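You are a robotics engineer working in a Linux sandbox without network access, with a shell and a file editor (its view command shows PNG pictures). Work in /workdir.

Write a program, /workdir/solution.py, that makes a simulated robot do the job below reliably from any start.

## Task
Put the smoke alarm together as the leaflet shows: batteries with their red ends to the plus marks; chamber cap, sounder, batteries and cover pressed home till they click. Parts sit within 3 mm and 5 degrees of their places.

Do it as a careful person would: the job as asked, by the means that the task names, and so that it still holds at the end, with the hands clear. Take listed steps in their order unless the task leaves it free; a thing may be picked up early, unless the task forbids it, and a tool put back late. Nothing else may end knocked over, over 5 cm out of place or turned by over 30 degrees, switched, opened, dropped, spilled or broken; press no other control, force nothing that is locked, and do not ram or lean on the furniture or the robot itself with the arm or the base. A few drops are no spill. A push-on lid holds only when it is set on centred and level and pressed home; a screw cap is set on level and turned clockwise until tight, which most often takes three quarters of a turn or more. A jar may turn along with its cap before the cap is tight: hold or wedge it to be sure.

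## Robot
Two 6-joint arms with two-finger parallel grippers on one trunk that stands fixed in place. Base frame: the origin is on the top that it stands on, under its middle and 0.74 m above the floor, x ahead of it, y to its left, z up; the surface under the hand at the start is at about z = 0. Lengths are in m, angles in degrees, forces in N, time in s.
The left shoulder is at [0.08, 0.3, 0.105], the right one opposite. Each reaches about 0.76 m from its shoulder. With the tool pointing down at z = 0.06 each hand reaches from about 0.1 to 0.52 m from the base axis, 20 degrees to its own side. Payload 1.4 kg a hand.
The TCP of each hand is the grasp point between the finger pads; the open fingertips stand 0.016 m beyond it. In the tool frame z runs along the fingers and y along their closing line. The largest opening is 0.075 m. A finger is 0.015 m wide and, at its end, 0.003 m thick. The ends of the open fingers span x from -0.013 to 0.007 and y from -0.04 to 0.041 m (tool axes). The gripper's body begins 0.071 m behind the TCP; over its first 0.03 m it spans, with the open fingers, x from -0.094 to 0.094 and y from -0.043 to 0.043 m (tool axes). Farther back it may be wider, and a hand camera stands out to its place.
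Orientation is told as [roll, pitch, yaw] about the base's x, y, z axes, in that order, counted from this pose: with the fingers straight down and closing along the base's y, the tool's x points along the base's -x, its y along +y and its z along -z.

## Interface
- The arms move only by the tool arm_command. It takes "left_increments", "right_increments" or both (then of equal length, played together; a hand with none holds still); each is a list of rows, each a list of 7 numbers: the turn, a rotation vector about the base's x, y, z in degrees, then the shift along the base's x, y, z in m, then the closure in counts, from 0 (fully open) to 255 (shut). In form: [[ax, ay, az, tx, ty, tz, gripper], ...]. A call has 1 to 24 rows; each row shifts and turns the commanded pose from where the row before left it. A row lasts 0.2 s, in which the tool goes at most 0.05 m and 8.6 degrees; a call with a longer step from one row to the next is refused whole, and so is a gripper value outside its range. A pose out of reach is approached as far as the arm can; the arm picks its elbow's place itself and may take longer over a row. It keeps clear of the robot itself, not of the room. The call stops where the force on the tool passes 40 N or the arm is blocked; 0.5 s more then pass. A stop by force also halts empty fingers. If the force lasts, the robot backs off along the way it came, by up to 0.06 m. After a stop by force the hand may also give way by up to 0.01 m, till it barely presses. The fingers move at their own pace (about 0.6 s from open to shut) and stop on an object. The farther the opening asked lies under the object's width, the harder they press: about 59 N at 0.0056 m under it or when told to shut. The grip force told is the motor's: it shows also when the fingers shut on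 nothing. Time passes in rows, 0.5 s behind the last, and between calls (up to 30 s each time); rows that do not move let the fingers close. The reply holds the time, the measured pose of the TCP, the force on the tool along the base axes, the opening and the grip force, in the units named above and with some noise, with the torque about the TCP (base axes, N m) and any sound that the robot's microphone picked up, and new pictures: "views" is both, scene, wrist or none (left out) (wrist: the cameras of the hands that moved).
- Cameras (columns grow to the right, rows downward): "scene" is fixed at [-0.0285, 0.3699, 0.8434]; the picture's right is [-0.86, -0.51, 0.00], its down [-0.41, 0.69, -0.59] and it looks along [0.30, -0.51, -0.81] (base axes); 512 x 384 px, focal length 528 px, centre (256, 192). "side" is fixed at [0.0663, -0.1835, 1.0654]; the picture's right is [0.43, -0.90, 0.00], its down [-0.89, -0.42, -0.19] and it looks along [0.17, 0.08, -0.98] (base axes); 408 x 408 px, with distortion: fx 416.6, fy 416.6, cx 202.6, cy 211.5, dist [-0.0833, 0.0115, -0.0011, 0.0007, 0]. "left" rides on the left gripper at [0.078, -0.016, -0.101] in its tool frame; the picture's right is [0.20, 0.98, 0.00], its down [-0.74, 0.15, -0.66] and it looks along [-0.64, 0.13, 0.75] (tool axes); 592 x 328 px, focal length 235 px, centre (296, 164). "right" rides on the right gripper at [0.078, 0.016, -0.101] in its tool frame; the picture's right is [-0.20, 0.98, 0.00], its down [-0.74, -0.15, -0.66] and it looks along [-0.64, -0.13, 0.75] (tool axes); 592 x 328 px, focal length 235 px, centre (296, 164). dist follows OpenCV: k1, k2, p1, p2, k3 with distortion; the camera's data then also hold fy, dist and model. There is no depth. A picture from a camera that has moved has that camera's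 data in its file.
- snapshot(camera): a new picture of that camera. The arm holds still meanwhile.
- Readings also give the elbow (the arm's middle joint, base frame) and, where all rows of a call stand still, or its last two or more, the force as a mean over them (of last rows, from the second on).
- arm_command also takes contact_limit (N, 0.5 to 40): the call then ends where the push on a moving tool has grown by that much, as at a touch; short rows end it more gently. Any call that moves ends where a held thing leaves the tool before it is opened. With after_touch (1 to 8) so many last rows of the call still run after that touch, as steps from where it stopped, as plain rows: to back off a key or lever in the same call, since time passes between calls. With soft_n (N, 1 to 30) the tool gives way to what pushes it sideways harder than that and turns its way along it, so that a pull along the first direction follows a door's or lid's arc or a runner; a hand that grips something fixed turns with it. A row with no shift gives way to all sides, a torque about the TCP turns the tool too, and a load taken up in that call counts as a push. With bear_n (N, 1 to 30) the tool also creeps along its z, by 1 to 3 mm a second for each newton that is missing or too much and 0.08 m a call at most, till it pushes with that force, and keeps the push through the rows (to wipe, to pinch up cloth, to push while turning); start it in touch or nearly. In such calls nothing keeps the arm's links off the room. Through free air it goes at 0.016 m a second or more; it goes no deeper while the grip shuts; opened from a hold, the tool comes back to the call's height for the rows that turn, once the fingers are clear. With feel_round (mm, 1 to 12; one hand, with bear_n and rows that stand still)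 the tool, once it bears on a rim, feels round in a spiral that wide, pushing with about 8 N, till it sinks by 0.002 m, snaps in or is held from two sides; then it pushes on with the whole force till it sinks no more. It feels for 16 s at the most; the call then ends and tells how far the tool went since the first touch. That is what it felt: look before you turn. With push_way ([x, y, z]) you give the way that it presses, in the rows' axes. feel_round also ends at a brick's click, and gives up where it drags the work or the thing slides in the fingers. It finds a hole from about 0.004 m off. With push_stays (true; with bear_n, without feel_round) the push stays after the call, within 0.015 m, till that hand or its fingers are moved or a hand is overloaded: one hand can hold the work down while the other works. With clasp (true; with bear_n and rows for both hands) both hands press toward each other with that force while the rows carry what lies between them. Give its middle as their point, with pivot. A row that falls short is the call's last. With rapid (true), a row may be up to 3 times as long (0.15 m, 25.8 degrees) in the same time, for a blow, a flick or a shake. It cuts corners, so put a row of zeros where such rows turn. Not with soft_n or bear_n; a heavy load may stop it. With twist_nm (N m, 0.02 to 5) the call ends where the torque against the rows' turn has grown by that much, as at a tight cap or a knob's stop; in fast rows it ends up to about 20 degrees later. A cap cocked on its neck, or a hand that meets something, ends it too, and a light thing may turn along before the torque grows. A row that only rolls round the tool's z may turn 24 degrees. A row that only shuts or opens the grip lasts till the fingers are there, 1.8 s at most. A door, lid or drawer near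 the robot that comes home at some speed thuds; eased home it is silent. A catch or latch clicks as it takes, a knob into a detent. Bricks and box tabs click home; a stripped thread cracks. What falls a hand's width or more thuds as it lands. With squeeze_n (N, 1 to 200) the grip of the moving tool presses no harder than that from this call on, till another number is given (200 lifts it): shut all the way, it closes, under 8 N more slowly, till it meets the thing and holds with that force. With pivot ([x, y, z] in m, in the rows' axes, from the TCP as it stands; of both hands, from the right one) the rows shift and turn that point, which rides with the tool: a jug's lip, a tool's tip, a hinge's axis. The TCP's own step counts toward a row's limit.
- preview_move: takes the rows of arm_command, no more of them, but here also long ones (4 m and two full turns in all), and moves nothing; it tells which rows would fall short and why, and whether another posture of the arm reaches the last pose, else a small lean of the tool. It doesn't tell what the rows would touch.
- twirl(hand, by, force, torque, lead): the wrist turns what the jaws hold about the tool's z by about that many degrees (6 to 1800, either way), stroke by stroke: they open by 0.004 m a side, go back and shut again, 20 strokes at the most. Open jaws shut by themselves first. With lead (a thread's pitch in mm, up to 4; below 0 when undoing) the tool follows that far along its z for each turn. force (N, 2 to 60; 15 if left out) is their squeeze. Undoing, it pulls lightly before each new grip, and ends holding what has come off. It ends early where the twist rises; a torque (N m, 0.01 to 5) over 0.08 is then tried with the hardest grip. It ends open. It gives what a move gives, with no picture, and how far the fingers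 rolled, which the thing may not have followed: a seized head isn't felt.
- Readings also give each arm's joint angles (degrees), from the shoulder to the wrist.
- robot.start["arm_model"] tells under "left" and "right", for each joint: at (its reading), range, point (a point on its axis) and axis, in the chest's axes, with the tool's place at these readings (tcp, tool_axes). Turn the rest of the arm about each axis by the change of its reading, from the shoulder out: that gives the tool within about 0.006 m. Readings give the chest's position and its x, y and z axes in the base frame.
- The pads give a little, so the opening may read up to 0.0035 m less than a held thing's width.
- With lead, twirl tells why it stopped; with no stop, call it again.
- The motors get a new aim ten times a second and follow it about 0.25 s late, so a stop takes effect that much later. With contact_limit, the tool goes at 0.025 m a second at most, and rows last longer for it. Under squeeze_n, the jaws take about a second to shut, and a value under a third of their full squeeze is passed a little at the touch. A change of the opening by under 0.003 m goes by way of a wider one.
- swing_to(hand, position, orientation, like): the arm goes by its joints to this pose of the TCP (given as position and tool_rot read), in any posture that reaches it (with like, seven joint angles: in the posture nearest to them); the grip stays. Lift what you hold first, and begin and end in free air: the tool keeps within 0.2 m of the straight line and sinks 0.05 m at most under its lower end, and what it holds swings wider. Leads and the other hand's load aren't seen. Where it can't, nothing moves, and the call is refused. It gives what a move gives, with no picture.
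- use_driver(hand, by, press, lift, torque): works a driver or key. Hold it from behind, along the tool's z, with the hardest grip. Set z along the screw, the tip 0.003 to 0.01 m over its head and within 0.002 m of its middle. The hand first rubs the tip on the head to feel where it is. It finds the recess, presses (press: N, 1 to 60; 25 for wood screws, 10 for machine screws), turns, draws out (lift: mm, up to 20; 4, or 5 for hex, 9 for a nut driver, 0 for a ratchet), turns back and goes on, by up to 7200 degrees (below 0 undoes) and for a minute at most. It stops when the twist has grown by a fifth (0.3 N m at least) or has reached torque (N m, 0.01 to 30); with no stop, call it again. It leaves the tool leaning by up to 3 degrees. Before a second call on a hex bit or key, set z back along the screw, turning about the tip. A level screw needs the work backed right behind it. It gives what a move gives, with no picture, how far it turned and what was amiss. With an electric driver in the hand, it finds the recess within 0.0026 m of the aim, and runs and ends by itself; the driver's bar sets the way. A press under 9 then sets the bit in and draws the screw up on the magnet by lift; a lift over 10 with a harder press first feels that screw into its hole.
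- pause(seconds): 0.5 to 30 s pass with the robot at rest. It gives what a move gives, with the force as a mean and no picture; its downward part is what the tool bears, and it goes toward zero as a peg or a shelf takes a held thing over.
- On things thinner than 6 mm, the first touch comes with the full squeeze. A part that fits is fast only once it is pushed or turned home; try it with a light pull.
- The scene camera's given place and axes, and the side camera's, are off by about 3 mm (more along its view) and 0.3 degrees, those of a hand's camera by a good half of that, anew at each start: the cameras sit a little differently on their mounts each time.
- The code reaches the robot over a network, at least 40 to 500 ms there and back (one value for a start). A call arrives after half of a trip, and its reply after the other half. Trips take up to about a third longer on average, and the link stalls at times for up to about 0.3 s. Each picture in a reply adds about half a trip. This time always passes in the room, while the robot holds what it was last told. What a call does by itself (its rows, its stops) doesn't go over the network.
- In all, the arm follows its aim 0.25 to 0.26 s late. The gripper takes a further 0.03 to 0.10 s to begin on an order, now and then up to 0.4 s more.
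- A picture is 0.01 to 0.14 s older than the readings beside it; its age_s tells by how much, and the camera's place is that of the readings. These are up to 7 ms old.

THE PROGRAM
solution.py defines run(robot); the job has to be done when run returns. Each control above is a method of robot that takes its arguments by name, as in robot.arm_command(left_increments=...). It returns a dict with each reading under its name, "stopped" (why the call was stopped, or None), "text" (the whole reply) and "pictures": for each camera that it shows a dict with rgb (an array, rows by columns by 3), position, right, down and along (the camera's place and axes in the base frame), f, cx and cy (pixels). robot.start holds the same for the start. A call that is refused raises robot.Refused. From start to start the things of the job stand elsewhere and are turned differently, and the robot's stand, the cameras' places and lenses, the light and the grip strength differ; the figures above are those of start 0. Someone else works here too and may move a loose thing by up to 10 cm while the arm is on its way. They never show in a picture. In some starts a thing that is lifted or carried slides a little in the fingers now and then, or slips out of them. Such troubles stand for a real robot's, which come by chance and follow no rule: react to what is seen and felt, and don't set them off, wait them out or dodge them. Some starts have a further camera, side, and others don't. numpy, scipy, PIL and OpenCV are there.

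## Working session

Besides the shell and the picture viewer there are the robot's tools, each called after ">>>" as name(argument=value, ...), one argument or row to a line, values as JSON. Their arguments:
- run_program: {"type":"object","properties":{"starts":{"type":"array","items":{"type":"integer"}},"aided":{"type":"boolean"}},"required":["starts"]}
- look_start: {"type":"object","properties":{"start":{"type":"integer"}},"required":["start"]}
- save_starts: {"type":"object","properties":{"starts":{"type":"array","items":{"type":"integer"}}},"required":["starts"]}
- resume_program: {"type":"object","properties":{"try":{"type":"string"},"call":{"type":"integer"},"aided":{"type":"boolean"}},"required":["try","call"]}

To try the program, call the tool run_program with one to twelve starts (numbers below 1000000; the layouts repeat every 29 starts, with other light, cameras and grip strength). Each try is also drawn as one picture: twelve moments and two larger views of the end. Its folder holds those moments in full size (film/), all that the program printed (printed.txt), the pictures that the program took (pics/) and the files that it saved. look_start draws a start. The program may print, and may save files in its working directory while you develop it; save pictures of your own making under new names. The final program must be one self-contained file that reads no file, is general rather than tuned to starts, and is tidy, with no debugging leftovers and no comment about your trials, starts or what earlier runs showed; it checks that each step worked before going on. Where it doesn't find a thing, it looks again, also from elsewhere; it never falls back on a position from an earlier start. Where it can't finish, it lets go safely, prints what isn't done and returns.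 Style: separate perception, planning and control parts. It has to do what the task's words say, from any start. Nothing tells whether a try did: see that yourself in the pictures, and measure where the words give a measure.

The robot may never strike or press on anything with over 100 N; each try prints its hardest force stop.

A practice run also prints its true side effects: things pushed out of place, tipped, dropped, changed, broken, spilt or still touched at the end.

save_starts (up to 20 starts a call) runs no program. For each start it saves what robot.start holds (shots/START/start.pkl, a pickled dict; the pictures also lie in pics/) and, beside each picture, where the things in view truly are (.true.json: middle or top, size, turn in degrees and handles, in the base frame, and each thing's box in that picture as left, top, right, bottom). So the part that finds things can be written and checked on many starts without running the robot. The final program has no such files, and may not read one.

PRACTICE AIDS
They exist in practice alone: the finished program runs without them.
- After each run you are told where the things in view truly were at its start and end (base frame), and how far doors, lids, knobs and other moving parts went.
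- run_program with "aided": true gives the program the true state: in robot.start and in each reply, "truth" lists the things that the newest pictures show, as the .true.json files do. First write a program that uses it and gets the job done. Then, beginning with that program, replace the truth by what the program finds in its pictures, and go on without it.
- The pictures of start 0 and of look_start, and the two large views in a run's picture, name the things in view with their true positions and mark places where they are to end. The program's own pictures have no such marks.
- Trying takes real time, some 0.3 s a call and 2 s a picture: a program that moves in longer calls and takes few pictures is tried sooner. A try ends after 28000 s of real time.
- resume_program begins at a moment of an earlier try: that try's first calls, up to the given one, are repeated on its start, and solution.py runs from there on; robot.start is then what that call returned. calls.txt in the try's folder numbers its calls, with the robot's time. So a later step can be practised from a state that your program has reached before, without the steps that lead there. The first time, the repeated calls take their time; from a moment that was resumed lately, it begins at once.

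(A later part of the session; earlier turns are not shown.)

```bash
cd /workdir && cat src/f_job.py; cat runs/047_start471/printed.txt
```

```text
from e_control import *  # BUILD-DROP
from notes import note  # BUILD-DROP


# =============================================================================
# The job
# =============================================================================

# Where a part is tried until it goes in: off its seat along and across the camera's line of sight.
PROBES = ((0, 0), (0, 0), (1.5, 0), (-1.5, 0), (0, 1.5), (0, -1.5), (3, 0), (-3, 0))
ATTEMPTS = 24


class Job:
    def __init__(self, robot):
        self.robot, self.bench = robot, Bench([Arm(robot, name) for name in SIDES])
        self.main = self.working = self.plan = None
        self.corrections = {name: np.eye(4) for name in robot.start["pictures"] if name not in SIDES}

    # ---- getting about

    def travel(self, arm, goal, onward=()):
        """Takes an arm to the goal by the first route that the robot allows, along with the postures that are to follow."""
        barred = []
        for legs in plan_routes(self.bench, arm, goal, 14 if arm.sightings else 22, barred):
            barred.append(arm.first_barred(through(np.vstack([arm.aim, *legs, goal, *onward]))))
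            if barred[-1] is None:
                return arm.follow(legs)
            if len(barred) > 30 or np.abs(through([goal, goal, *onward]) - barred[-1]).max(1).min() < 1:
                break
        raise Blocked("there is no free way for the %s arm" % arm.name)

    def draw_in(self, arm):
        """Pulls a hand straight back toward its shoulder, through room that the arm already takes up."""
        reach = turn(Z, arm.side * arm.joints[0]) @ shift(150, 0, 150) @ tool_down(0, 0)
        arm.follow([[arm.joints, np.r_[arm.solve(shift(*shoulder(arm.side)[:2]) @ reach)[:5], arm.joints[5]]]])
        arm.home = arm.joints

    def park(self, arm):
        """Folds an arm up where it is in the least way."""
        bearing, radius = (axis.ravel() for axis in np.meshgrid(np.arange(-45, 46, 15), (170, 200, 230)))
        tools = shift(*shoulder(arm.side)[:2]) @ turn(Z, arm.side * bearing) @ shift(radius - 44, 0, 130) @ DOWN
        joints = arm.solve(tools)
        merit = np.minimum(self.bench.clearance(arm, joints), 30) - 0.1 * np.abs(bearing + 15) - 0.02 * radius
        self.travel(arm, joints[np.argmax(np.where(joint_room(joints) > 3, merit, -999))])
        arm.home = arm.joints

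    def hand_over(self, arm):
        """Makes room for an arm by parking the other, and calibrates it before its first use."""
        if self.working not in (None, arm):
            self.park(self.working)
        self.working = arm
        if not arm.calibrated:
            self.bench.take_stock(self.calibrate(arm))

    # ---- looking

    def fixed_views(self, pictures=None):
        """A view from each fixed camera: of the given pictures, or of new ones."""
        blockers = ROBOT_FEET + [solid for arm in self.bench.arms for solid in arm.solids()]
        views = [View((pictures or self.robot.snapshot(camera=name)["pictures"])[name]) for name in self.corrections]
        return [View(view.picture, correction @ view.T, blockers) for view, correction in zip(views, self.corrections.values())]

    def wrist_view(self, arm):
        others = [solid for other in self.bench.arms if other is not arm for solid in other.solids()]
        return arm.look().behind(arm.solids()[:1] + others)

    def base_guesses(self, told):
        """Rough poses of the base: those that the fixed cameras told, then those found by turning the hand cameras about."""
        yield from (base for base in told if base is not None)
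        for spin in (0, -15, -30, -75, -100, 30, 75):
            for arm in self.bench.arms:
                before = arm.joints
                arm.follow([[before, np.r_[before[:5], spin]]])
                base = glimpse_base(self.wrist_view(arm))
                arm.follow([[arm.joints, before]])
                if base is not None:
                    yield base

    def calibrate(self, arm):
        """Looks at the base from several sides to learn where the hand and its camera truly are.

        The main arm thereby also tells where the base is. Returns the views.
        """
        bench, views, visited = self.bench, [], []
        doubt = 15 if arm is self.main else 0.01
        arm.grip(OPENING)
        while len(arm.sightings) < 4 or not views:
            target = apply(bench.base, (0, 0, FLOOR))
            options = viewpoints(bench, arm, target, (190, 230, 280, 350, 450), 15 if arm.sightings else 30)
            if len(views) > 8 or not len(options):
                raise Setback("the %s camera cannot make out the base" % arm.name)
            self.travel(arm, next_viewpoint(arm, options, target, visited))
            views.append(self.wrist_view(arm))
            visited.append(arm.joints)
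            camera = sight(views[-1], bench.assembly(), bench.base, 8 if arm.sightings else 25)
            if camera is not None:
                arm.sightings.append((arm.joints, inv(camera) @ bench.base))
                bench.base = arm.calibrate_joints(bench.base, doubt)
        arm.calibrate_mount(views)
        bench.base, arm.calibrated = arm.calibrate_joints(bench.base, doubt), True
        note("calibrated", arm.name, arm.errors, bench.base[:2, 3], heading(bench.base[:3, X]))
        return [view.seen_from(arm.tool_at(joints) @ arm.mount) for view, joints in zip(views, visited)]

    def seek(self, item):
        """Looks for an item with all cameras, from ever new places, until it shows."""
        bench, spots = self.bench, table_spots(self.bench)
        weights = np.ones(len(spots))
        if item.misses:
            weights += 30 * np.exp(-(norm(spots[:, :2] - item.misses[-1][:2, 3], axis=1) / 130) ** 2)
        arms = sorted(bench.arms, key=lambda arm: arm is not self.working)
        bench.take_stock(self.fixed_views())
        for arm in [arms[0]] * 4 + [arms[1]] * 3:
            if item.T is None:
                self.hand_over(arm)
            if item.T is None:
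                arm.grip(OPENING)
                self.travel(arm, lookout(bench, arm, spots, weights))
                bench.take_stock([self.wrist_view(arm)] + self.fixed_views())
                weights = weights * np.where(in_sight(bench, arm, arm.joints, spots), 0.05, 1)
                note("stock", "seek")
        if item.T is None:
            raise Setback("the %s cannot be found" % item.thing.name)

    def close_look(self, item, view, doubt):
        """Corrects the pose of a loose part from a view at close range; it may lie on the rest, which is too flat to hide it."""
        T, share = locate(view.behind(self.bench.solids(item, self.bench.rest)), item.thing, item.T, doubt)
        note("look", item, view, T, share)
        if share < 0.45:
            item.lose(item.T)
            self.bench.take_stock([view])
            raise Surprise("the %s is not where it was" % item.thing.name)
        before, item.T, item.doubt = item.T, T, 3
        if norm(gap(before, T)[3:]) > 90:
            raise Surprise("the %s lies the other way round" % item.thing.name)

    def check_hold(self, arm, view):
        """Measures how the part sits in the fingers."""
        T, share = locate_held(View(view.picture, arm.mount, hand_solids(arm.opening)), arm.item.thing, arm.held)
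        note("hold", arm, view, T, share)
        if share > 0.65:
            arm.hold(arm.item, T)

    def take_bearings(self, arm):
        """Ties the arm's model to the base as the camera sees it, and checks on what the hand holds."""
        view = arm.look()
        if arm.item:
            self.check_hold(arm, view)
            view = view.behind(placed(arm.item.thing.solids, arm.tool @ arm.held))
        camera = sight(view, self.bench.assembly(), self.bench.base, 3)
        note("bearings", arm, view, camera)
        if camera is None:
            return view
        arm.anchor(camera)
        return view.seen_from(camera)

    # ---- handling parts

    def pick(self, plan):
        arm, item, part, grip = plan.arm, plan.item, plan.item.thing, plan.grip
        item.T = plan.start
        arm.grip(plan.opening)
        descent = leaning(arm, shift(z=np.linspace(CRUISE + 4 - grip.tips[Z], -1, 5)) @ item.T @ grip.T)
        self.travel(arm, descent[0], descent[1:])
        view = self.wrist_view(arm)
        item.doubt += 5
        self.bench.take_stock([view])
        note("stock", "hover")
        if distance(item.T, plan.start) > 30 or norm(gap(item.T, plan.start)[3:]) > 30:
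            raise Surprise("the %s lies otherwise than thought" % part.name)
        self.close_look(item, view, 10)
        if not still_possible(self.bench, plan):
            raise Surprise("there is no room for the hand at the %s" % part.name)
        arm.settle(arm.tool_at(leaning(arm, shift(z=part.height + 6 - grip.tips[Z]) @ item.T @ grip.T)), 3, 3)
        self.close_look(item, arm.look(), 3)
        arm.step(shift(z=2) @ item.T @ grip.T)
        self.close_look(item, arm.look(), 1.5)
        arm.settle(item.T @ grip.T, 0.7)
        arm.grip(0)
        if abs(arm.opening + 1.6 - grip.width) > 2.5:
            raise Setback("the hand missed the %s" % part.name)
        plan.start, item.T = item.T @ grip.swing, None
        held = inv(arm.tool) @ plan.start
        arm.hold(item, shift(y=-apply(held, grip.tips)[Y]) @ held)
        arm.step(arm.tool_at(leaning(arm, shift(*drifts(self.bench, arm)[0] + (0, 0, 18)) @ arm.tool)))
        self.check_hold(arm, arm.look())
        if plan.final and apply(inv(arm.held), (3, 0, FINGERTIP))[Z] < -2:
            raise Surprise("the %s sits too deep in the fingers" % part.name)

    def release(self, plan):
        arm, item = plan.arm, plan.item
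        item.T, item.trust, item.doubt = arm.tool @ arm.held, 0.9, 6
        arm.hold(None, None)
        arm.grip(min(plan.grip.width + 7, OPENING))
        arm.step(arm.tool_at(leaning(arm, shift(z=item.thing.height + 12 - plan.grip.tips[Z]) @ arm.tool)))

    def height(self, arm, goal):
        return (inv(goal) @ arm.tool @ arm.held)[Z, 3]

    def lower(self, arm, goal, last):
        """Lowers the held part over a goal until it rests on something or is down to the last height."""
        stalls = 0
        while stalls < 2 and self.height(arm, goal) > last:
            before = self.height(arm, goal)
            arm.step(shift(z=before - 2.5) @ goal @ inv(arm.held), force=2 * stalls)
            stalls = stalls + 1 if before - self.height(arm, goal) < 0.7 else 0
            note("lower", arm, goal)

    def press(self, arm, seat):
        """Presses ever harder until the part has clicked and has then been bedded down, or until it gives way."""
        for force in range(6, 27, 4):
            clicked = arm.clicks
            arm.step(shift(z=self.height(arm, seat) - 1) @ seat @ inv(arm.held), force=force)
            note("press %d" % force, arm, seat)
            if (clicked and force >= arm.item.thing.bedding) or self.height(arm, seat) < -5:
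                break
        arm.step(arm.tool, force=1)

    def set_down(self, plan, goal):
        arm = plan.arm
        self.travel(arm, leaning(arm, shift(z=14) @ goal @ inv(arm.held)))
        self.check_hold(arm, arm.look())
        self.lower(arm, goal, -12)
        self.release(plan)
        plan.item.T = upright(goal)

    def put_aside(self, plan):
        """Puts a held part down where there is room for it or, with no way there, on what is under it."""
        arm = plan.arm
        for goal in resting_places(self.bench, plan)[:4]:
            with suppress(Blocked):
                return self.set_down(plan, goal)
        self.lower(arm, shift(z=-(arm.tool @ arm.held)[Z, 3]) @ arm.tool @ arm.held, -12)
        self.release(plan)

    def insert(self, plan):
        arm, item, part, seat = plan.arm, plan.item, plan.item.thing, plan.goal
        hovers = leaning(arm, shift(z=np.arange(part.lead_in + 12, 95, 4)) @ seat @ inv(arm.held))
        self.travel(arm, hovers[np.argmax(self.bench.clearance(arm, hovers) > 7)])
        self.take_bearings(arm)
        arm.clicks = 0
        for aside in PROBES:
            goal = shift(*apply(turn(Z, heading(arm.tool[:3, X])), (*aside, 0))) @ seat
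            arm.step(shift(z=part.lead_in + 4) @ goal @ inv(arm.held))
            self.take_bearings(arm)
            arm.settle(shift(z=part.lead_in + 2) @ goal @ inv(arm.held), 0.4, 3)
            self.lower(arm, goal, -6 if part.clicks else 2)
            self.take_bearings(arm)
            if part.clicks and (arm.clicks or self.height(arm, seat) < part.catch):
                self.press(arm, seat)
                self.take_bearings(arm)
            note("seated", arm, seat)
            if arm.clicks if part.clicks else self.height(arm, seat) < part.catch:
                break
        else:
            raise Setback("the %s does not go in" % part.name)
        self.release(plan)
        self.confirm(arm, item, seat)

    def confirm(self, arm, item, seat):
        """Counts a part as fitted if the camera shows it in its place, or if it has clicked and does not show out of place."""
        part = item.thing
        for rise in (0, 25):
            if rise:
                arm.step(arm.tool_at(leaning(arm, shift(z=rise) @ arm.tool)))
            item.T, item.fitted = seat, True
            view = self.take_bearings(arm)
            T, share = locate_seated(view, part, seat)
            note("look", item, view, T, share)
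            if share > 0.42 and distance(T, seat) < 5 and norm(gap(T, seat)[3:]) < 4:
                item.T = T if part is CIRCUIT else seat
                return
        if share > 0.42 or not part.clicks:
            item.fitted = False
            self.close_look(item, view, 8)
            raise Setback("the %s does not sit in its place" % part.name)

    def recover(self):
        """After a setback: puts down a part that is held, and opens a hand that holds nothing."""
        plan = self.plan
        if plan is None:
            return
        arm = plan.arm
        arm.rest()
        if arm.emptied:
            plan.item.lose(arm.tool @ arm.held)
            arm.hold(None, None)
        if arm.item:
            self.put_aside(plan)
        if arm.closure == 255:
            arm.grip(plan.opening)
        self.plan = None

    # ---- the steps

    def verify_base(self, guesses, views):
        """Calibrates the arm that is nearer to the base, going on to the next guess while none has been borne out."""
        bench = self.bench
        if not (self.main and self.main.sightings):
            base = next(guesses, None)
            if base is None:
                raise Setback("the base of the alarm cannot be seen")
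            bench.base, bench.leaflet = base, find_leaflet(views, base)
            for arm in bench.arms:
                arm.home = arm.joints
            self.main = self.working = min(bench.arms, key=lambda arm: norm(shoulder(arm.side) - base[:3, 3]))
        return self.calibrate(self.main)

    def prepare(self):
        """Draws the arms in, finds the base and the other things, and calibrates one arm."""
        bench, earlier = self.bench, self.fixed_views(self.robot.start["pictures"])
        for arm in bench.arms:
            self.draw_in(arm)
        views = self.fixed_views()
        told = [find_base(pair) for pair in zip(earlier, views)]
        guesses = self.base_guesses(told)
        close_views = self.persist(lambda: self.verify_base(guesses, views), 6, "the base could not be made out")
        for name, base in zip(self.corrections, told):
            if base is not None and distance(base, bench.base) < 30:
                self.corrections[name] = shift(*(bench.base - base)[:3, 3])
        bench.take_stock([View(view.picture, correction @ view.T, view.blockers)
                          for view, correction in zip(views, self.corrections.values())] + close_views)
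        note("stock", "first")

    def advance(self, part, seat):
        """Takes a part to its seat or nearer to it. Returns whether it has been fitted."""
        self.recover()
        item = min((item for item in self.bench.items if item.thing is part and not item.fitted),
                   key=lambda item: np.inf if item.T is None else distance(item.T, seat))
        if item.T is None:
            self.seek(item)
        plan = plan_next(self.bench, self.main, item, seat)
        if plan is None:
            item.lose(item.T)
            raise Setback("the %s seems to be out of reach" % part.name)
        if not plan.arm.calibrated:
            self.hand_over(plan.arm)
            return False
        self.hand_over(plan.arm)
        self.plan = plan
        note("plan", plan)
        try:
            self.pick(plan)
            if plan.final:
                self.insert(plan)
            else:
                self.set_down(plan, plan.goal)
        except Setback as setback:
            if not isinstance(setback, Surprise):
                item.failures.append(plan.arm.solve((plan.goal if plan.arm.item else plan.start) @ plan.grip.T))
            raise
        self.plan = None
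        return item.fitted

    def persist(self, action, attempts, complaint):
        """Repeats an action, whatever goes wrong in it, until it gives a result."""
        for _ in range(attempts):
            try:
                result = action()
                if result:
                    return result
            except Exception as trouble:
                print("Setback: %s." % trouble)
                note("Setback:", trouble, "" if isinstance(trouble, Setback) else __import__("traceback").format_exc())
        raise Setback(complaint)

    def install(self, part, host, place):
        count, seat = len(self.bench.fitted()), self.bench.seat(host, place)
        self.persist(lambda: len(self.bench.fitted()) > count or self.advance(part, seat),
                     ATTEMPTS, "the %s could not be fitted" % part.name)

    def withdraw(self):
        """Lets go of whatever is held and takes the hand clear."""
        self.recover()
        if self.working:
            self.park(self.working)
        return True

    def finish(self):
        try:
            self.persist(self.withdraw, 4, "the hand could not be taken clear")
        except Setback as setback:
            print("Stopped: %s." % setback)
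            for arm in self.bench.arms:
                arm.grip(min(arm.opening + 10, OPENING))


def run(robot):
    job = Job(robot)
    try:
        job.prepare()
        for step in STEPS:
            job.install(*step)
        print("The smoke alarm is assembled.")
    except Setback as setback:
        left = [part.name for part, _, _ in STEPS[len(job.bench.fitted()):]]
        print("Stopped: %s. Not fitted: %s." % (setback, ", ".join(left)))
    finally:
        job.finish()
Setback: the chamber cap lies otherwise than thought.
Setback: the chamber cap seems to be out of reach.
Setback: the chamber cap seems to be out of reach.
Setback: the chamber cap cannot be found.
Setback: there is no place left for the right camera to look from.
Setback: there is no place left for the right camera to look from.
Setback: there is no place left for the right camera to look from.
Setback: there is no place left for the right camera to look from.
Setback: there is no place left for the right camera to look from.
Setback: there is no place left for the right camera to look from.
Setback: there is no place left for the right camera to look from.
Setback: there is no place left for the right camera to look from.
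Setback: there is no place left for the right camera to look from.
Setback: there is no place left for the right camera to look from.
Setback: there is no place left for the right camera to look from.
Setback: there is no place left for the right camera to look from.
Setback: there is no place left for the right camera to look from.
Setback: there is no place left for the right camera to look from.
Setback: there is no place left for the right camera to look from.
Setback: there is no place left for the right camera to look from.
Setback: there is no place left for the right camera to look from.
Setback: there is no place left for the right camera to look from.
Setback: there is no place left for the right camera to look from.
Setback: there is no place left for the right camera to look from.
Stopped: the chamber cap could not be fitted. Not fitted: chamber cap, sounder, plunger, battery, battery, cover.
```

```bash
cd /workdir && cat src/d_planning.py
```

```text
from c_perception import *  # BUILD-DROP


# =============================================================================
# Planning
# =============================================================================

CRUISE = 58.0
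NO_LOAD = np.zeros((0, 4))


class Item:
    """A loose thing and what is known of it.

    T is its pose, or None while that is unknown; doubt tells how far off that may be, and
    trust how well the pictures bear it out. Misses are places where it was sought in vain,
    failures are postures in which it could not be taken up or put in.
    """

    def __init__(self, thing):
        self.thing, self.T, self.trust, self.doubt = thing, None, 0.0, np.inf
        self.fitted, self.misses, self.failures = False, [], []

    def lose(self, last_pose):
        self.T, self.trust = None, 0.0
        self.misses.append(last_pose)

    def seen(self, T, trust, doubt):
        if self.T is not None and self.thing.round:
            T = standing(*T[:2, 3], heading(self.T[:3, X]), T[Z, 3])
        self.T, self.trust, self.doubt = T, trust, doubt


class Bench:
    """What is known of the room."""

    def __init__(self, arms):
        self.arms, self.base, self.leaflet = arms, None, None
        self.rest = Item(BATTERY_REST)
        self.items = [Item(part) for part, _, _ in STEPS] + [self.rest]

    def take_stock(self, views):
        """Brings the leaflet and the loose items up to date with new views."""
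        views = [view.behind(ROBOT_FEET + placed(self.assembly().solids, self.base)) for view in views]
        if self.leaflet is None:
            self.leaflet = find_leaflet(views, self.base)
        else:
            near = [view for view in views if view.doubt(apply(self.leaflet, SHEET[:3, 3])) < 9]
            T, share = fit(near, LEAFLET, self.leaflet, (5, 5, 0.01, 0.01, 0.01, 1.5), (8, 5, 3, 2))
            self.leaflet = T if share > 0.7 else self.leaflet
        for view in views:
            self.match_up(view.behind([self.easel()]))

    def match_up(self, view):
        """Pairs the things that a view shows with the loose items, moving those that were believed elsewhere."""
        loose = [item for item in self.items if not item.fitted and all(item is not arm.item for arm in self.arms)]
        due = [item for item in loose if item.T is not None and view.sees(apply(item.T, item.thing.corners)).mean() > 0.8]
        strays = []
        for thing, T, rating in find_things(view, self.base, [item.thing for item in loose]):
            doubt = view.doubt(T[:3, 3])
            near = [item for item in loose if item.thing is thing and item.T is not None
                    and distance(item.T, T) < 12 + doubt + item.doubt]
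            if near:
                item = min(near, key=lambda item: distance(item.T, T))
                loose.remove(item)
                item.seen(T if doubt < item.doubt + 2 else item.T, max(rating, item.trust), min(doubt, item.doubt))
            else:
                strays.append((thing, T, rating, doubt))
        for item in set(due) & set(loose):
            item.trust -= 0.3
        for thing, T, rating, doubt in strays:
            item = min((item for item in loose if item.thing is thing), key=lambda item: item.trust)
            if rating > item.trust and (doubt < 7 or all(distance(T, miss) > 20 for miss in item.misses)):
                loose.remove(item)
                item.seen(T, rating, doubt)

    def fitted(self):
        return [item for item in self.items if item.fitted]

    def assembly(self):
        """The base with all that has been fitted to it, as one thing."""
        members = [(BASE, np.eye(4))] + [(item.thing, inv(self.base) @ item.T) for item in self.fitted()]
        return Thing("alarm", [solid for thing, T in members for solid in placed(thing.solids, T)],
                     lambda eye: np.vstack([moved(thing.outline(apply(inv(T), eye)), T)
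                                            for thing, T in members if thing in (BASE, CIRCUIT)]))

    def seat(self, host, place):
        return next((item.T for item in self.fitted() if item.thing is host), self.base) @ shift(*place)

    def easel(self):
        """The leaflet's easel, or all the room that it may take up while it has not been seen."""
        return ANY_EASEL.at(self.base) if self.leaflet is None else LEAFLET.solids[0].at(self.leaflet)

    def solids(self, *without):
        """The base and all items."""
        return placed(BASE.solids, self.base) + [solid for item in self.items if item not in without and item.T is not None
                                                 for solid in placed(item.thing.solids, item.T)]

    def clearance(self, arm, joints, opening=None, load=None, without=None):
        """The gap between an arm and everything else, with the other arm parked, for each row of joint angles."""
        opening = arm.opening if opening is None else opening
        centres, radii, links = arm.balls(joints, opening, load)
        gaps = centres[..., Z] - radii + np.where(radii < 12, 10, 0)
        for solid, margin in zip(placed(WALLS, self.base) + [self.easel()], (0, np.where(links < 2, -20, 0), 10)):
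            gaps = np.minimum(gaps, solid.clearance(centres) - radii - margin)
        gaps, hand, big = np.minimum(gaps.min(-1), 2 * arm.body_room(joints, opening, load) - 3), links >= 2, radii > 11
        low, high = centres[..., hand, :].reshape(-1, 3).min(0) - 90, centres[..., hand, :].reshape(-1, 3).max(0) + 90
        for solids, balls in ((ROBOT_FEET, ~big), (self.solids(without), hand)):
            for solid in solids:
                if (solid.corners.max(0) > low).all() and (solid.corners.min(0) < high).all():
                    gaps = np.minimum(gaps, (solid.clearance(centres[..., balls, :]) - radii[balls]).min(-1))
        other = next(other for other in self.arms if other is not arm)
        theirs, sizes, _ = other.balls(other.home, OPENING, NO_LOAD)
        apart = norm(centres[..., radii > 9, None, :] - theirs[sizes > 9], axis=-1) - radii[radii > 9, None] - sizes[sizes > 9]
        return np.minimum(gaps, apart.min((-1, -2)) - 20)


def load_balls(part, T):
    """Balls that cover the underside of a part at T, and points all over the rest of it."""
    grid = np.mgrid[-72:73:18, -72:73:18].reshape(2, -1).T
    inner = np.c_[grid, np.ones(len(grid))]
    inner = inner[np.min([solid.clearance(inner) for solid in part.solids], 0) < 0]
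    hull = part.corners[ConvexHull(part.corners).vertices]
    points = np.vstack([hull[hull[:, Z] < 3], hull[hull[:, Z] >= 3][::3]])
    return np.vstack([np.c_[apply(T, inner + (0, 0, 9.5)), np.full(len(inner), 10.5)],
                      np.c_[apply(T, points), np.zeros(len(points))]])


def between(start, end, step=2.5):
    count = int(np.abs((end - start) * (1, 1, 1, 0.7, 0.7, 0.35)).max() / step) + 1
    return start + (end - start) * np.linspace(0, 1, count + 1)[:, None]


def through(waypoints):
    return np.vstack([between(a, b, 0.5) for a, b in zip(waypoints, waypoints[1:])])


def leaning(arm, tools, most=30):
    """Joint angles for tool poses, each leaning outward as little as brings it within reach."""
    tools = np.asarray(tools)
    across = turn(Z, heading(apply(tools, -np.array(TCP_OFFSET)) - shoulder(arm.side)))[..., :3, Y]
    joints = arm.solve(tools)
    for lean in range(3, most + 1, 3):
        short = joint_room(joints, slice(1, 4)) <= 4
        if short.any():
            joints = np.where(short[..., None], arm.solve(nudged(tools, np.concatenate([0 * across, -lean * across], -1))), joints)
    return joints


def underside(arm, joints):
    """The height of the lowest point of the hand and its load."""
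    centres, radii, links = arm.balls(joints)
    return (centres[..., Z] - radii)[..., links >= 2].min(-1)


def withdrawn(arm, joints, radii, height):
    """The joint angles with the hand brought between two radii and its underside up to the height, or None."""
    T = arm.tool_at(joints)
    way = (apply(T, -np.array(TCP_OFFSET)) - shoulder(arm.side)) * (1, 1, 0)
    T = shift(*way * (np.clip(norm(way), *radii) / norm(way) - 1)) @ T
    for _ in range(2):
        T = shift(z=max(0, height - underside(arm, joints))) @ T
        joints = leaning(arm, T)
        if joint_room(joints) < 1:
            return None
    return joints


def drifts(bench, arm):
    """Steps aside that go with a rise, best first: none, unless that leads along the robot's body."""
    steps = np.vstack([(0, 0, 18)] + [ring_points(radius, 18, 8) for radius in (9, 20, 36)])
    paths = leaning(arm, pose(position=steps[:, None] * np.linspace(0, 1, 6)[:, None]) @ arm.tool)
    gaps = bench.clearance(arm, np.nan_to_num(paths))
    merit = np.minimum(np.nan_to_num(arm.body_room(paths)), 14).mean(1) - 0.04 * norm(steps[:, :2], axis=1)
    merit += np.minimum(gaps.min(1) - min(gaps[0, 0] - 1, 6), 0)
    return steps[np.argsort(-merit)[:5]] * (1, 1, 0)


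def headroom(bench, arm, joints, margin, drift=(0, 0, 0)):
    """Waypoints from a posture upward, as far as it takes for the hand to be well clear."""
    rises = np.arange(0, 127, 6)
    column = leaning(arm, shift(*np.outer(drift[:2], np.minimum(rises / 18, 1)), rises) @ arm.tool_at(joints))
    column[0] = joints
    column = column[np.cumprod(np.r_[1, joint_room(column[1:]) > 1]) > 0]
    gaps = bench.clearance(arm, column)
    column, gaps = (array[np.cumprod(gaps > min(gaps[0] - 3, 3)) > 0] for array in (column, gaps))
    merit = np.minimum(gaps, margin + 2) + np.minimum(underside(arm, column) - CRUISE, 0)
    return column[:np.argmax(merit > merit.max() - 1) + 1]


def crossings(bench, arm, ends, margin):
    """Sets of joint waypoints between two postures that lead over anything loose, the most direct first."""
    gaps, heights, known = bench.clearance(arm, ends), underside(arm, ends), {}

    def free(a, b):
        key = (a.tobytes(), b.tobytes())
        if key not in known:
            path = between(a, b)
            away = np.abs(path[:, None] - ends).max(-1)
            known[key] = ((underside(arm, path) >= np.minimum(CRUISE - 2, (heights - 2 + away).min(-1))).all()
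                          and (bench.clearance(arm, path) >= np.minimum(margin, (gaps - 2 + 0.3 * away).min(-1))).all())
        return known[key]

    def way_out(joints, radii, height):
        via = withdrawn(arm, joints, radii, height)
        for corner in (joints, withdrawn(arm, joints, (0, 999), height), withdrawn(arm, joints, radii, 0)):
            if via is not None and corner is not None and free(joints, corner) and free(corner, via):
                return [corner, via]

    options = [((least, most), height) for least in (0, 170) for most in (999, 380, 320, 260, 210, 170)
               for height in (0, 66, 80, 100, 125, 155)]
    for radii, height in sorted(options, key=lambda option: option[1] + max(0, 400 - option[0][1]) / 3 - option[0][0] / 99):
        out, back = way_out(ends[0], radii, height), way_out(ends[1], radii, height)
        if out and back:
            a, b = out[-1], back[-1]
            for corner in (a, np.r_[a[0], b[1:]], np.r_[b[0], a[1:]]):
                if free(a, corner) and free(corner, b):
                    yield out + [corner] + back[::-1]
    vias = np.random.default_rng(0).uniform((-40, -45, 60, 0, 90, -100), (110, 30, 150, 40, 90, 100), (400, 6))
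    vias[:, 3] += 180 - vias[:, 1] - vias[:, 2] - 10
    vias = vias[joint_room(vias) > 3]
    vias = vias[bench.clearance(arm, vias) > margin]
    firsts, lasts = ([via for via in vias[np.argsort(norm(vias - end, axis=1))[:60]] if free(end, via)][:12] for end in ends)
    for a, b in sorted(((a, b) for a in firsts for b in lasts), key=lambda pair: norm(pair[0] - pair[1])):
        if free(a, b):
            yield [a, b]


def plan_routes(bench, arm, goal, margin, barred):
    """Routes from where the arm is to the goal, each as legs of joint waypoints: up, across and down.

    None leads through a posture that is on the barred list by the time it is drawn.
    """
    def open_way(waypoints):
        return all(np.abs(through(waypoints) - posture).max(1).min() > 0.5 for posture in barred)

    down = headroom(bench, arm, goal, margin)[::-1]
    for drift in drifts(bench, arm):
        up = headroom(bench, arm, arm.joints, margin, drift)
        for vias in crossings(bench, arm, np.array([up[-1], down[0]]), margin):
            corners = [up[-1]] + vias + [down[0]]
            legs = [up] + [np.array(pair) for pair in zip(corners, corners[1:])] + [down]
            if open_way(np.vstack(legs)):
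                yield [leg for leg in legs if np.abs(leg[0] - leg[-1]).max() > 0.05]
            if not open_way([arm.aim, *up]):
                break


def viewpoints(bench, arm, target, distances, margin):
    """Reachable joint angles from which the wrist camera sees the target clear of the fingers."""
    bearing = heading(target - shoulder(arm.side))
    grid = np.meshgrid(np.arange(-100, 101, 25), (-10, 0, 15, 30, 45), distances, (-25, 0, 25))
    spin, pitch, distance, aside = (axis.ravel() for axis in grid)
    R = turn(Z, bearing) @ turn(Y, -pitch) @ tool_down(spin)
    sight = (arm.mount @ turn(Y, aside) @ turn(X, 14))[:, :3, Z]
    tools = pose(R[:, :3, :3], target) @ pose(position=-arm.mount[:3, 3] - distance[:, None] * sight)
    joints = arm.solve(tools)
    joints = joints[joint_room(joints) > 5]
    joints = joints[underside(arm, joints) > CRUISE]
    return joints[bench.clearance(arm, joints) > margin] if len(joints) else joints


def next_viewpoint(arm, options, target, visited):
    """The option that shows the target well and differs most from the postures visited."""
    cameras = arm.tool_at(options) @ arm.mount
    merit = -0.25 * np.abs(norm(cameras[:, :3, 3] - target, axis=1) - (190 if arm.sightings else 250))
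    merit -= 0.5 * np.abs(apply(inv(cameras), target)[:, X])
    if visited:
        merit += norm((options[:, None] - visited) * (1, 1, 1, 1, 1, 0.5), axis=-1).min(1)
    else:
        merit -= 0.3 * np.abs(options[:, 5])
    return options[np.argmax(merit)]


def table_spots(bench):
    """Places all over the part of the table where loose things may lie."""
    spots = apply(bench.base, np.c_[scattered((-360, -560), (330, 560), 700), np.full(700, 8)])
    fixtures = placed(BASE.solids, bench.base) + ROBOT_FEET + [bench.easel()]
    return spots[np.min([solid.clearance(spots) for solid in fixtures], 0) > 0]


def in_sight(bench, arm, joints, spots):
    """Which spots the wrist camera shows well from a posture."""
    tool = arm.tool_at(joints)
    local = apply(inv(tool @ arm.mount), spots)
    blockers = placed(hand_solids(OPENING), tool) + [BASE.solids[0].at(bench.base), bench.easel()] + ROBOT_FEET
    return ((np.abs(local[:, :2]) < local[:, Z:] * (1.05, 0.55)).all(1) & (norm(local, axis=1) < 450)
            & ~hidden(apply(tool, arm.mount[:3, 3]), spots, blockers, 8))


def lookout(bench, arm, spots, weights):
    """The posture from which the wrist camera shows most of the weighted spots."""
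    random = np.random.default_rng(len(spots))
    targets = spots[np.argsort(-weights * random.random(len(spots)) / (200 + norm(spots - shoulder(arm.side), axis=1)))[:6]]
    options = [joints for target in targets
               for joints in random.permutation(viewpoints(bench, arm, target, (220, 280, 350), 18))[:15]]
    if not options:
        raise Setback("there is no place left for the %s camera to look from" % arm.name)
    return max(options, key=lambda joints: weights @ in_sight(bench, arm, joints, spots))


def ease(bench, arm, item, tools, opening, slack=0):
    """How easily each tool pose is reached from above; -inf where it is out of the question."""
    merit = np.full(len(tools), -np.inf)
    joints = arm.solve(tools)
    for rise, lean in ((0, 0), (15, 6), (CRUISE, 30)):
        chosen = np.flatnonzero(merit > -np.inf if rise else joint_room(joints) > 3 - slack)
        if len(chosen):
            above = leaning(arm, shift(z=rise) @ tools[chosen], lean)
            gaps = bench.clearance(arm, np.nan_to_num(above), opening, NO_LOAD, item)
            rating = (np.minimum(gaps, 7) + np.minimum(joint_room(joints[chosen]), 12) / 3 - 0.015 * np.abs(joints[chosen, 5])
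                      + np.minimum(guard_room(np.nan_to_num(above), opening) - 16, 0))
            rating[(gaps < 1.5 - slack) | (joint_room(above) <= 3 - slack)] = -np.inf
            merit[chosen] = np.minimum(merit[chosen], rating) if rise else rating
    return merit


def best_spin(bench, arm, item, T, grip, rooms):
    """The merit, pose and opening with which a part at T is best taken up or let go."""
    best = (-np.inf, T, 0)
    for room in rooms:
        opening, poses = min(grip.span + room, OPENING), T @ item.thing.spins
        merits = ease(bench, arm, item, poses @ grip.T, opening) - (rooms[0] - room) / 3
        for failed in item.failures:
            merits -= 12 * np.exp(-(norm(arm.solve(poses @ grip.T) - failed, axis=1) / 15) ** 2)
        k = np.argmax(np.nan_to_num(merits, nan=-np.inf))
        best = max(best, (merits[k], poses[k], opening), key=lambda choice: choice[0])
        if best[0] > 7:
            break
    return best


class Transfer:
    """A way for an arm to take an item from where it lies to a goal: its seat, or another place on the table."""

    def __init__(self, arm, item, grip, start, opening, merit, goal=None):
        self.arm, self.item, self.grip, self.start, self.opening = arm, item, grip, start, opening
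        self.merit, self.goal, self.final = merit, goal, False


def plan_picks(bench, arm, item, T, rank):
    """The ways to take up an item that lies at T with grips up to a rank, best first."""
    picks = []
    for grip in item.thing.grips:
        if grip.rank <= rank:
            merit, start, opening = best_spin(bench, arm, item, T, grip, (24, 16, 10))
            picks += [Transfer(arm, item, grip, start, opening, merit - grip.cost)] * bool(merit > -np.inf)
    return sorted(picks, key=lambda pick: -pick.merit)


def still_possible(bench, plan):
    """Whether a planned pick can be made where the item has turned out to lie."""
    return ease(bench, plan.arm, plan.item, (plan.item.T @ plan.grip.T)[None], plan.opening, slack=2)[0] > -np.inf


def plan_transfer(bench, picks, goal):
    """The best of the picks that also lets the item be put at the goal, or None."""
    best = None
    for pick in picks:
        if best is None or pick.merit + 11 > best.merit:
            merit, T, _ = best_spin(bench, pick.arm, pick.item, goal @ inv(pick.grip.swing), pick.grip, (7,))
            if merit > -np.inf and (best is None or pick.merit + merit > best.merit):
                best = Transfer(pick.arm, pick.item, pick.grip, pick.start, pick.opening, pick.merit + merit, T @ pick.grip.swing)
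    return best


def free_spots(bench, arm, item, origin):
    """Places on the table near the base with room for an item, those best in the arm's reach and nearest the origin first."""
    x, y = (axis.ravel() for axis in np.meshgrid(np.arange(-280, 141, 35), np.arange(-420, 421, 35)))
    spots = apply(bench.base, np.c_[x, y, np.full(len(x), 3)])
    room = np.min([solid.clearance(spots) for solid in bench.solids(item) + ROBOT_FEET + [bench.easel()]], 0) - item.thing.radius
    cost = (np.abs(norm((spots - shoulder(arm.side))[:, :2], axis=1) - 300) + 0.4 * norm(spots - origin[:3, 3], axis=1)
            - 2 * np.minimum(room, 40))
    return [spot[:2] for spot, free in zip(spots[np.argsort(cost)], room[np.argsort(cost)]) if free > 15]


def resting_places(bench, plan):
    """Poses in which a held part can be put down, the handiest first."""
    places = [plan.start] + [standing(*spot, yaw) for spot in free_spots(bench, plan.arm, plan.item, plan.start)[:5]
                             for yaw in ([0] if plan.item.thing.round else (0, 90, 180, 270))]
    choices = [best_spin(bench, plan.arm, plan.item, T @ inv(plan.grip.swing), plan.grip, (7,)) for T in places]
    return [T @ plan.grip.swing for merit, T, _ in sorted(choices, key=lambda choice: -min(choice[0], 9)) if merit > -np.inf]


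def plan_relay(bench, arm, item, seat, least):
    """A transfer by either arm to a place from which the given arm can take the item to its seat.

    Both transfers must have more than the least merit.
    """
    for rank in (ROUGH, AWKWARD):
        picks = [pick for carrier in bench.arms for pick in plan_picks(bench, carrier, item, item.T, rank)]
        if any(pick.merit > 2 for pick in picks):
            break
    for pick in picks:
        pick.merit += 4 * (pick.arm is arm)
    picks = sorted(picks, key=lambda pick: -pick.merit)[:6]
    plans = []
    for spot in free_spots(bench, arm, item, item.T)[:30] if picks else []:
        for yaw in [0] if item.thing.round else range(0, 360, 45):
            T = standing(*spot, yaw)
            first = plan_transfer(bench, picks, T)
            second = first and plan_transfer(bench, plan_picks(bench, arm, item, T, FINE)[:3], seat)
            if second and min(first.merit, second.merit) > least:
                plans.append((first.merit + second.merit, first))
        if len(plans) > 1:
            break
    return max(plans, key=lambda plan: plan[0])[1] if plans else None


def plan_next(bench, arm, item, seat):
    """The transfer that takes an item to its seat or, failing that, nearer to it; or None."""
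    plan = plan_transfer(bench, plan_picks(bench, arm, item, item.T, FINE), seat)
    if plan is None:
        return plan_relay(bench, arm, item, seat, -np.inf)
    plan.final = True
    return plan.merit < 7 and plan_relay(bench, arm, item, seat, plan.merit + 6) or plan
```

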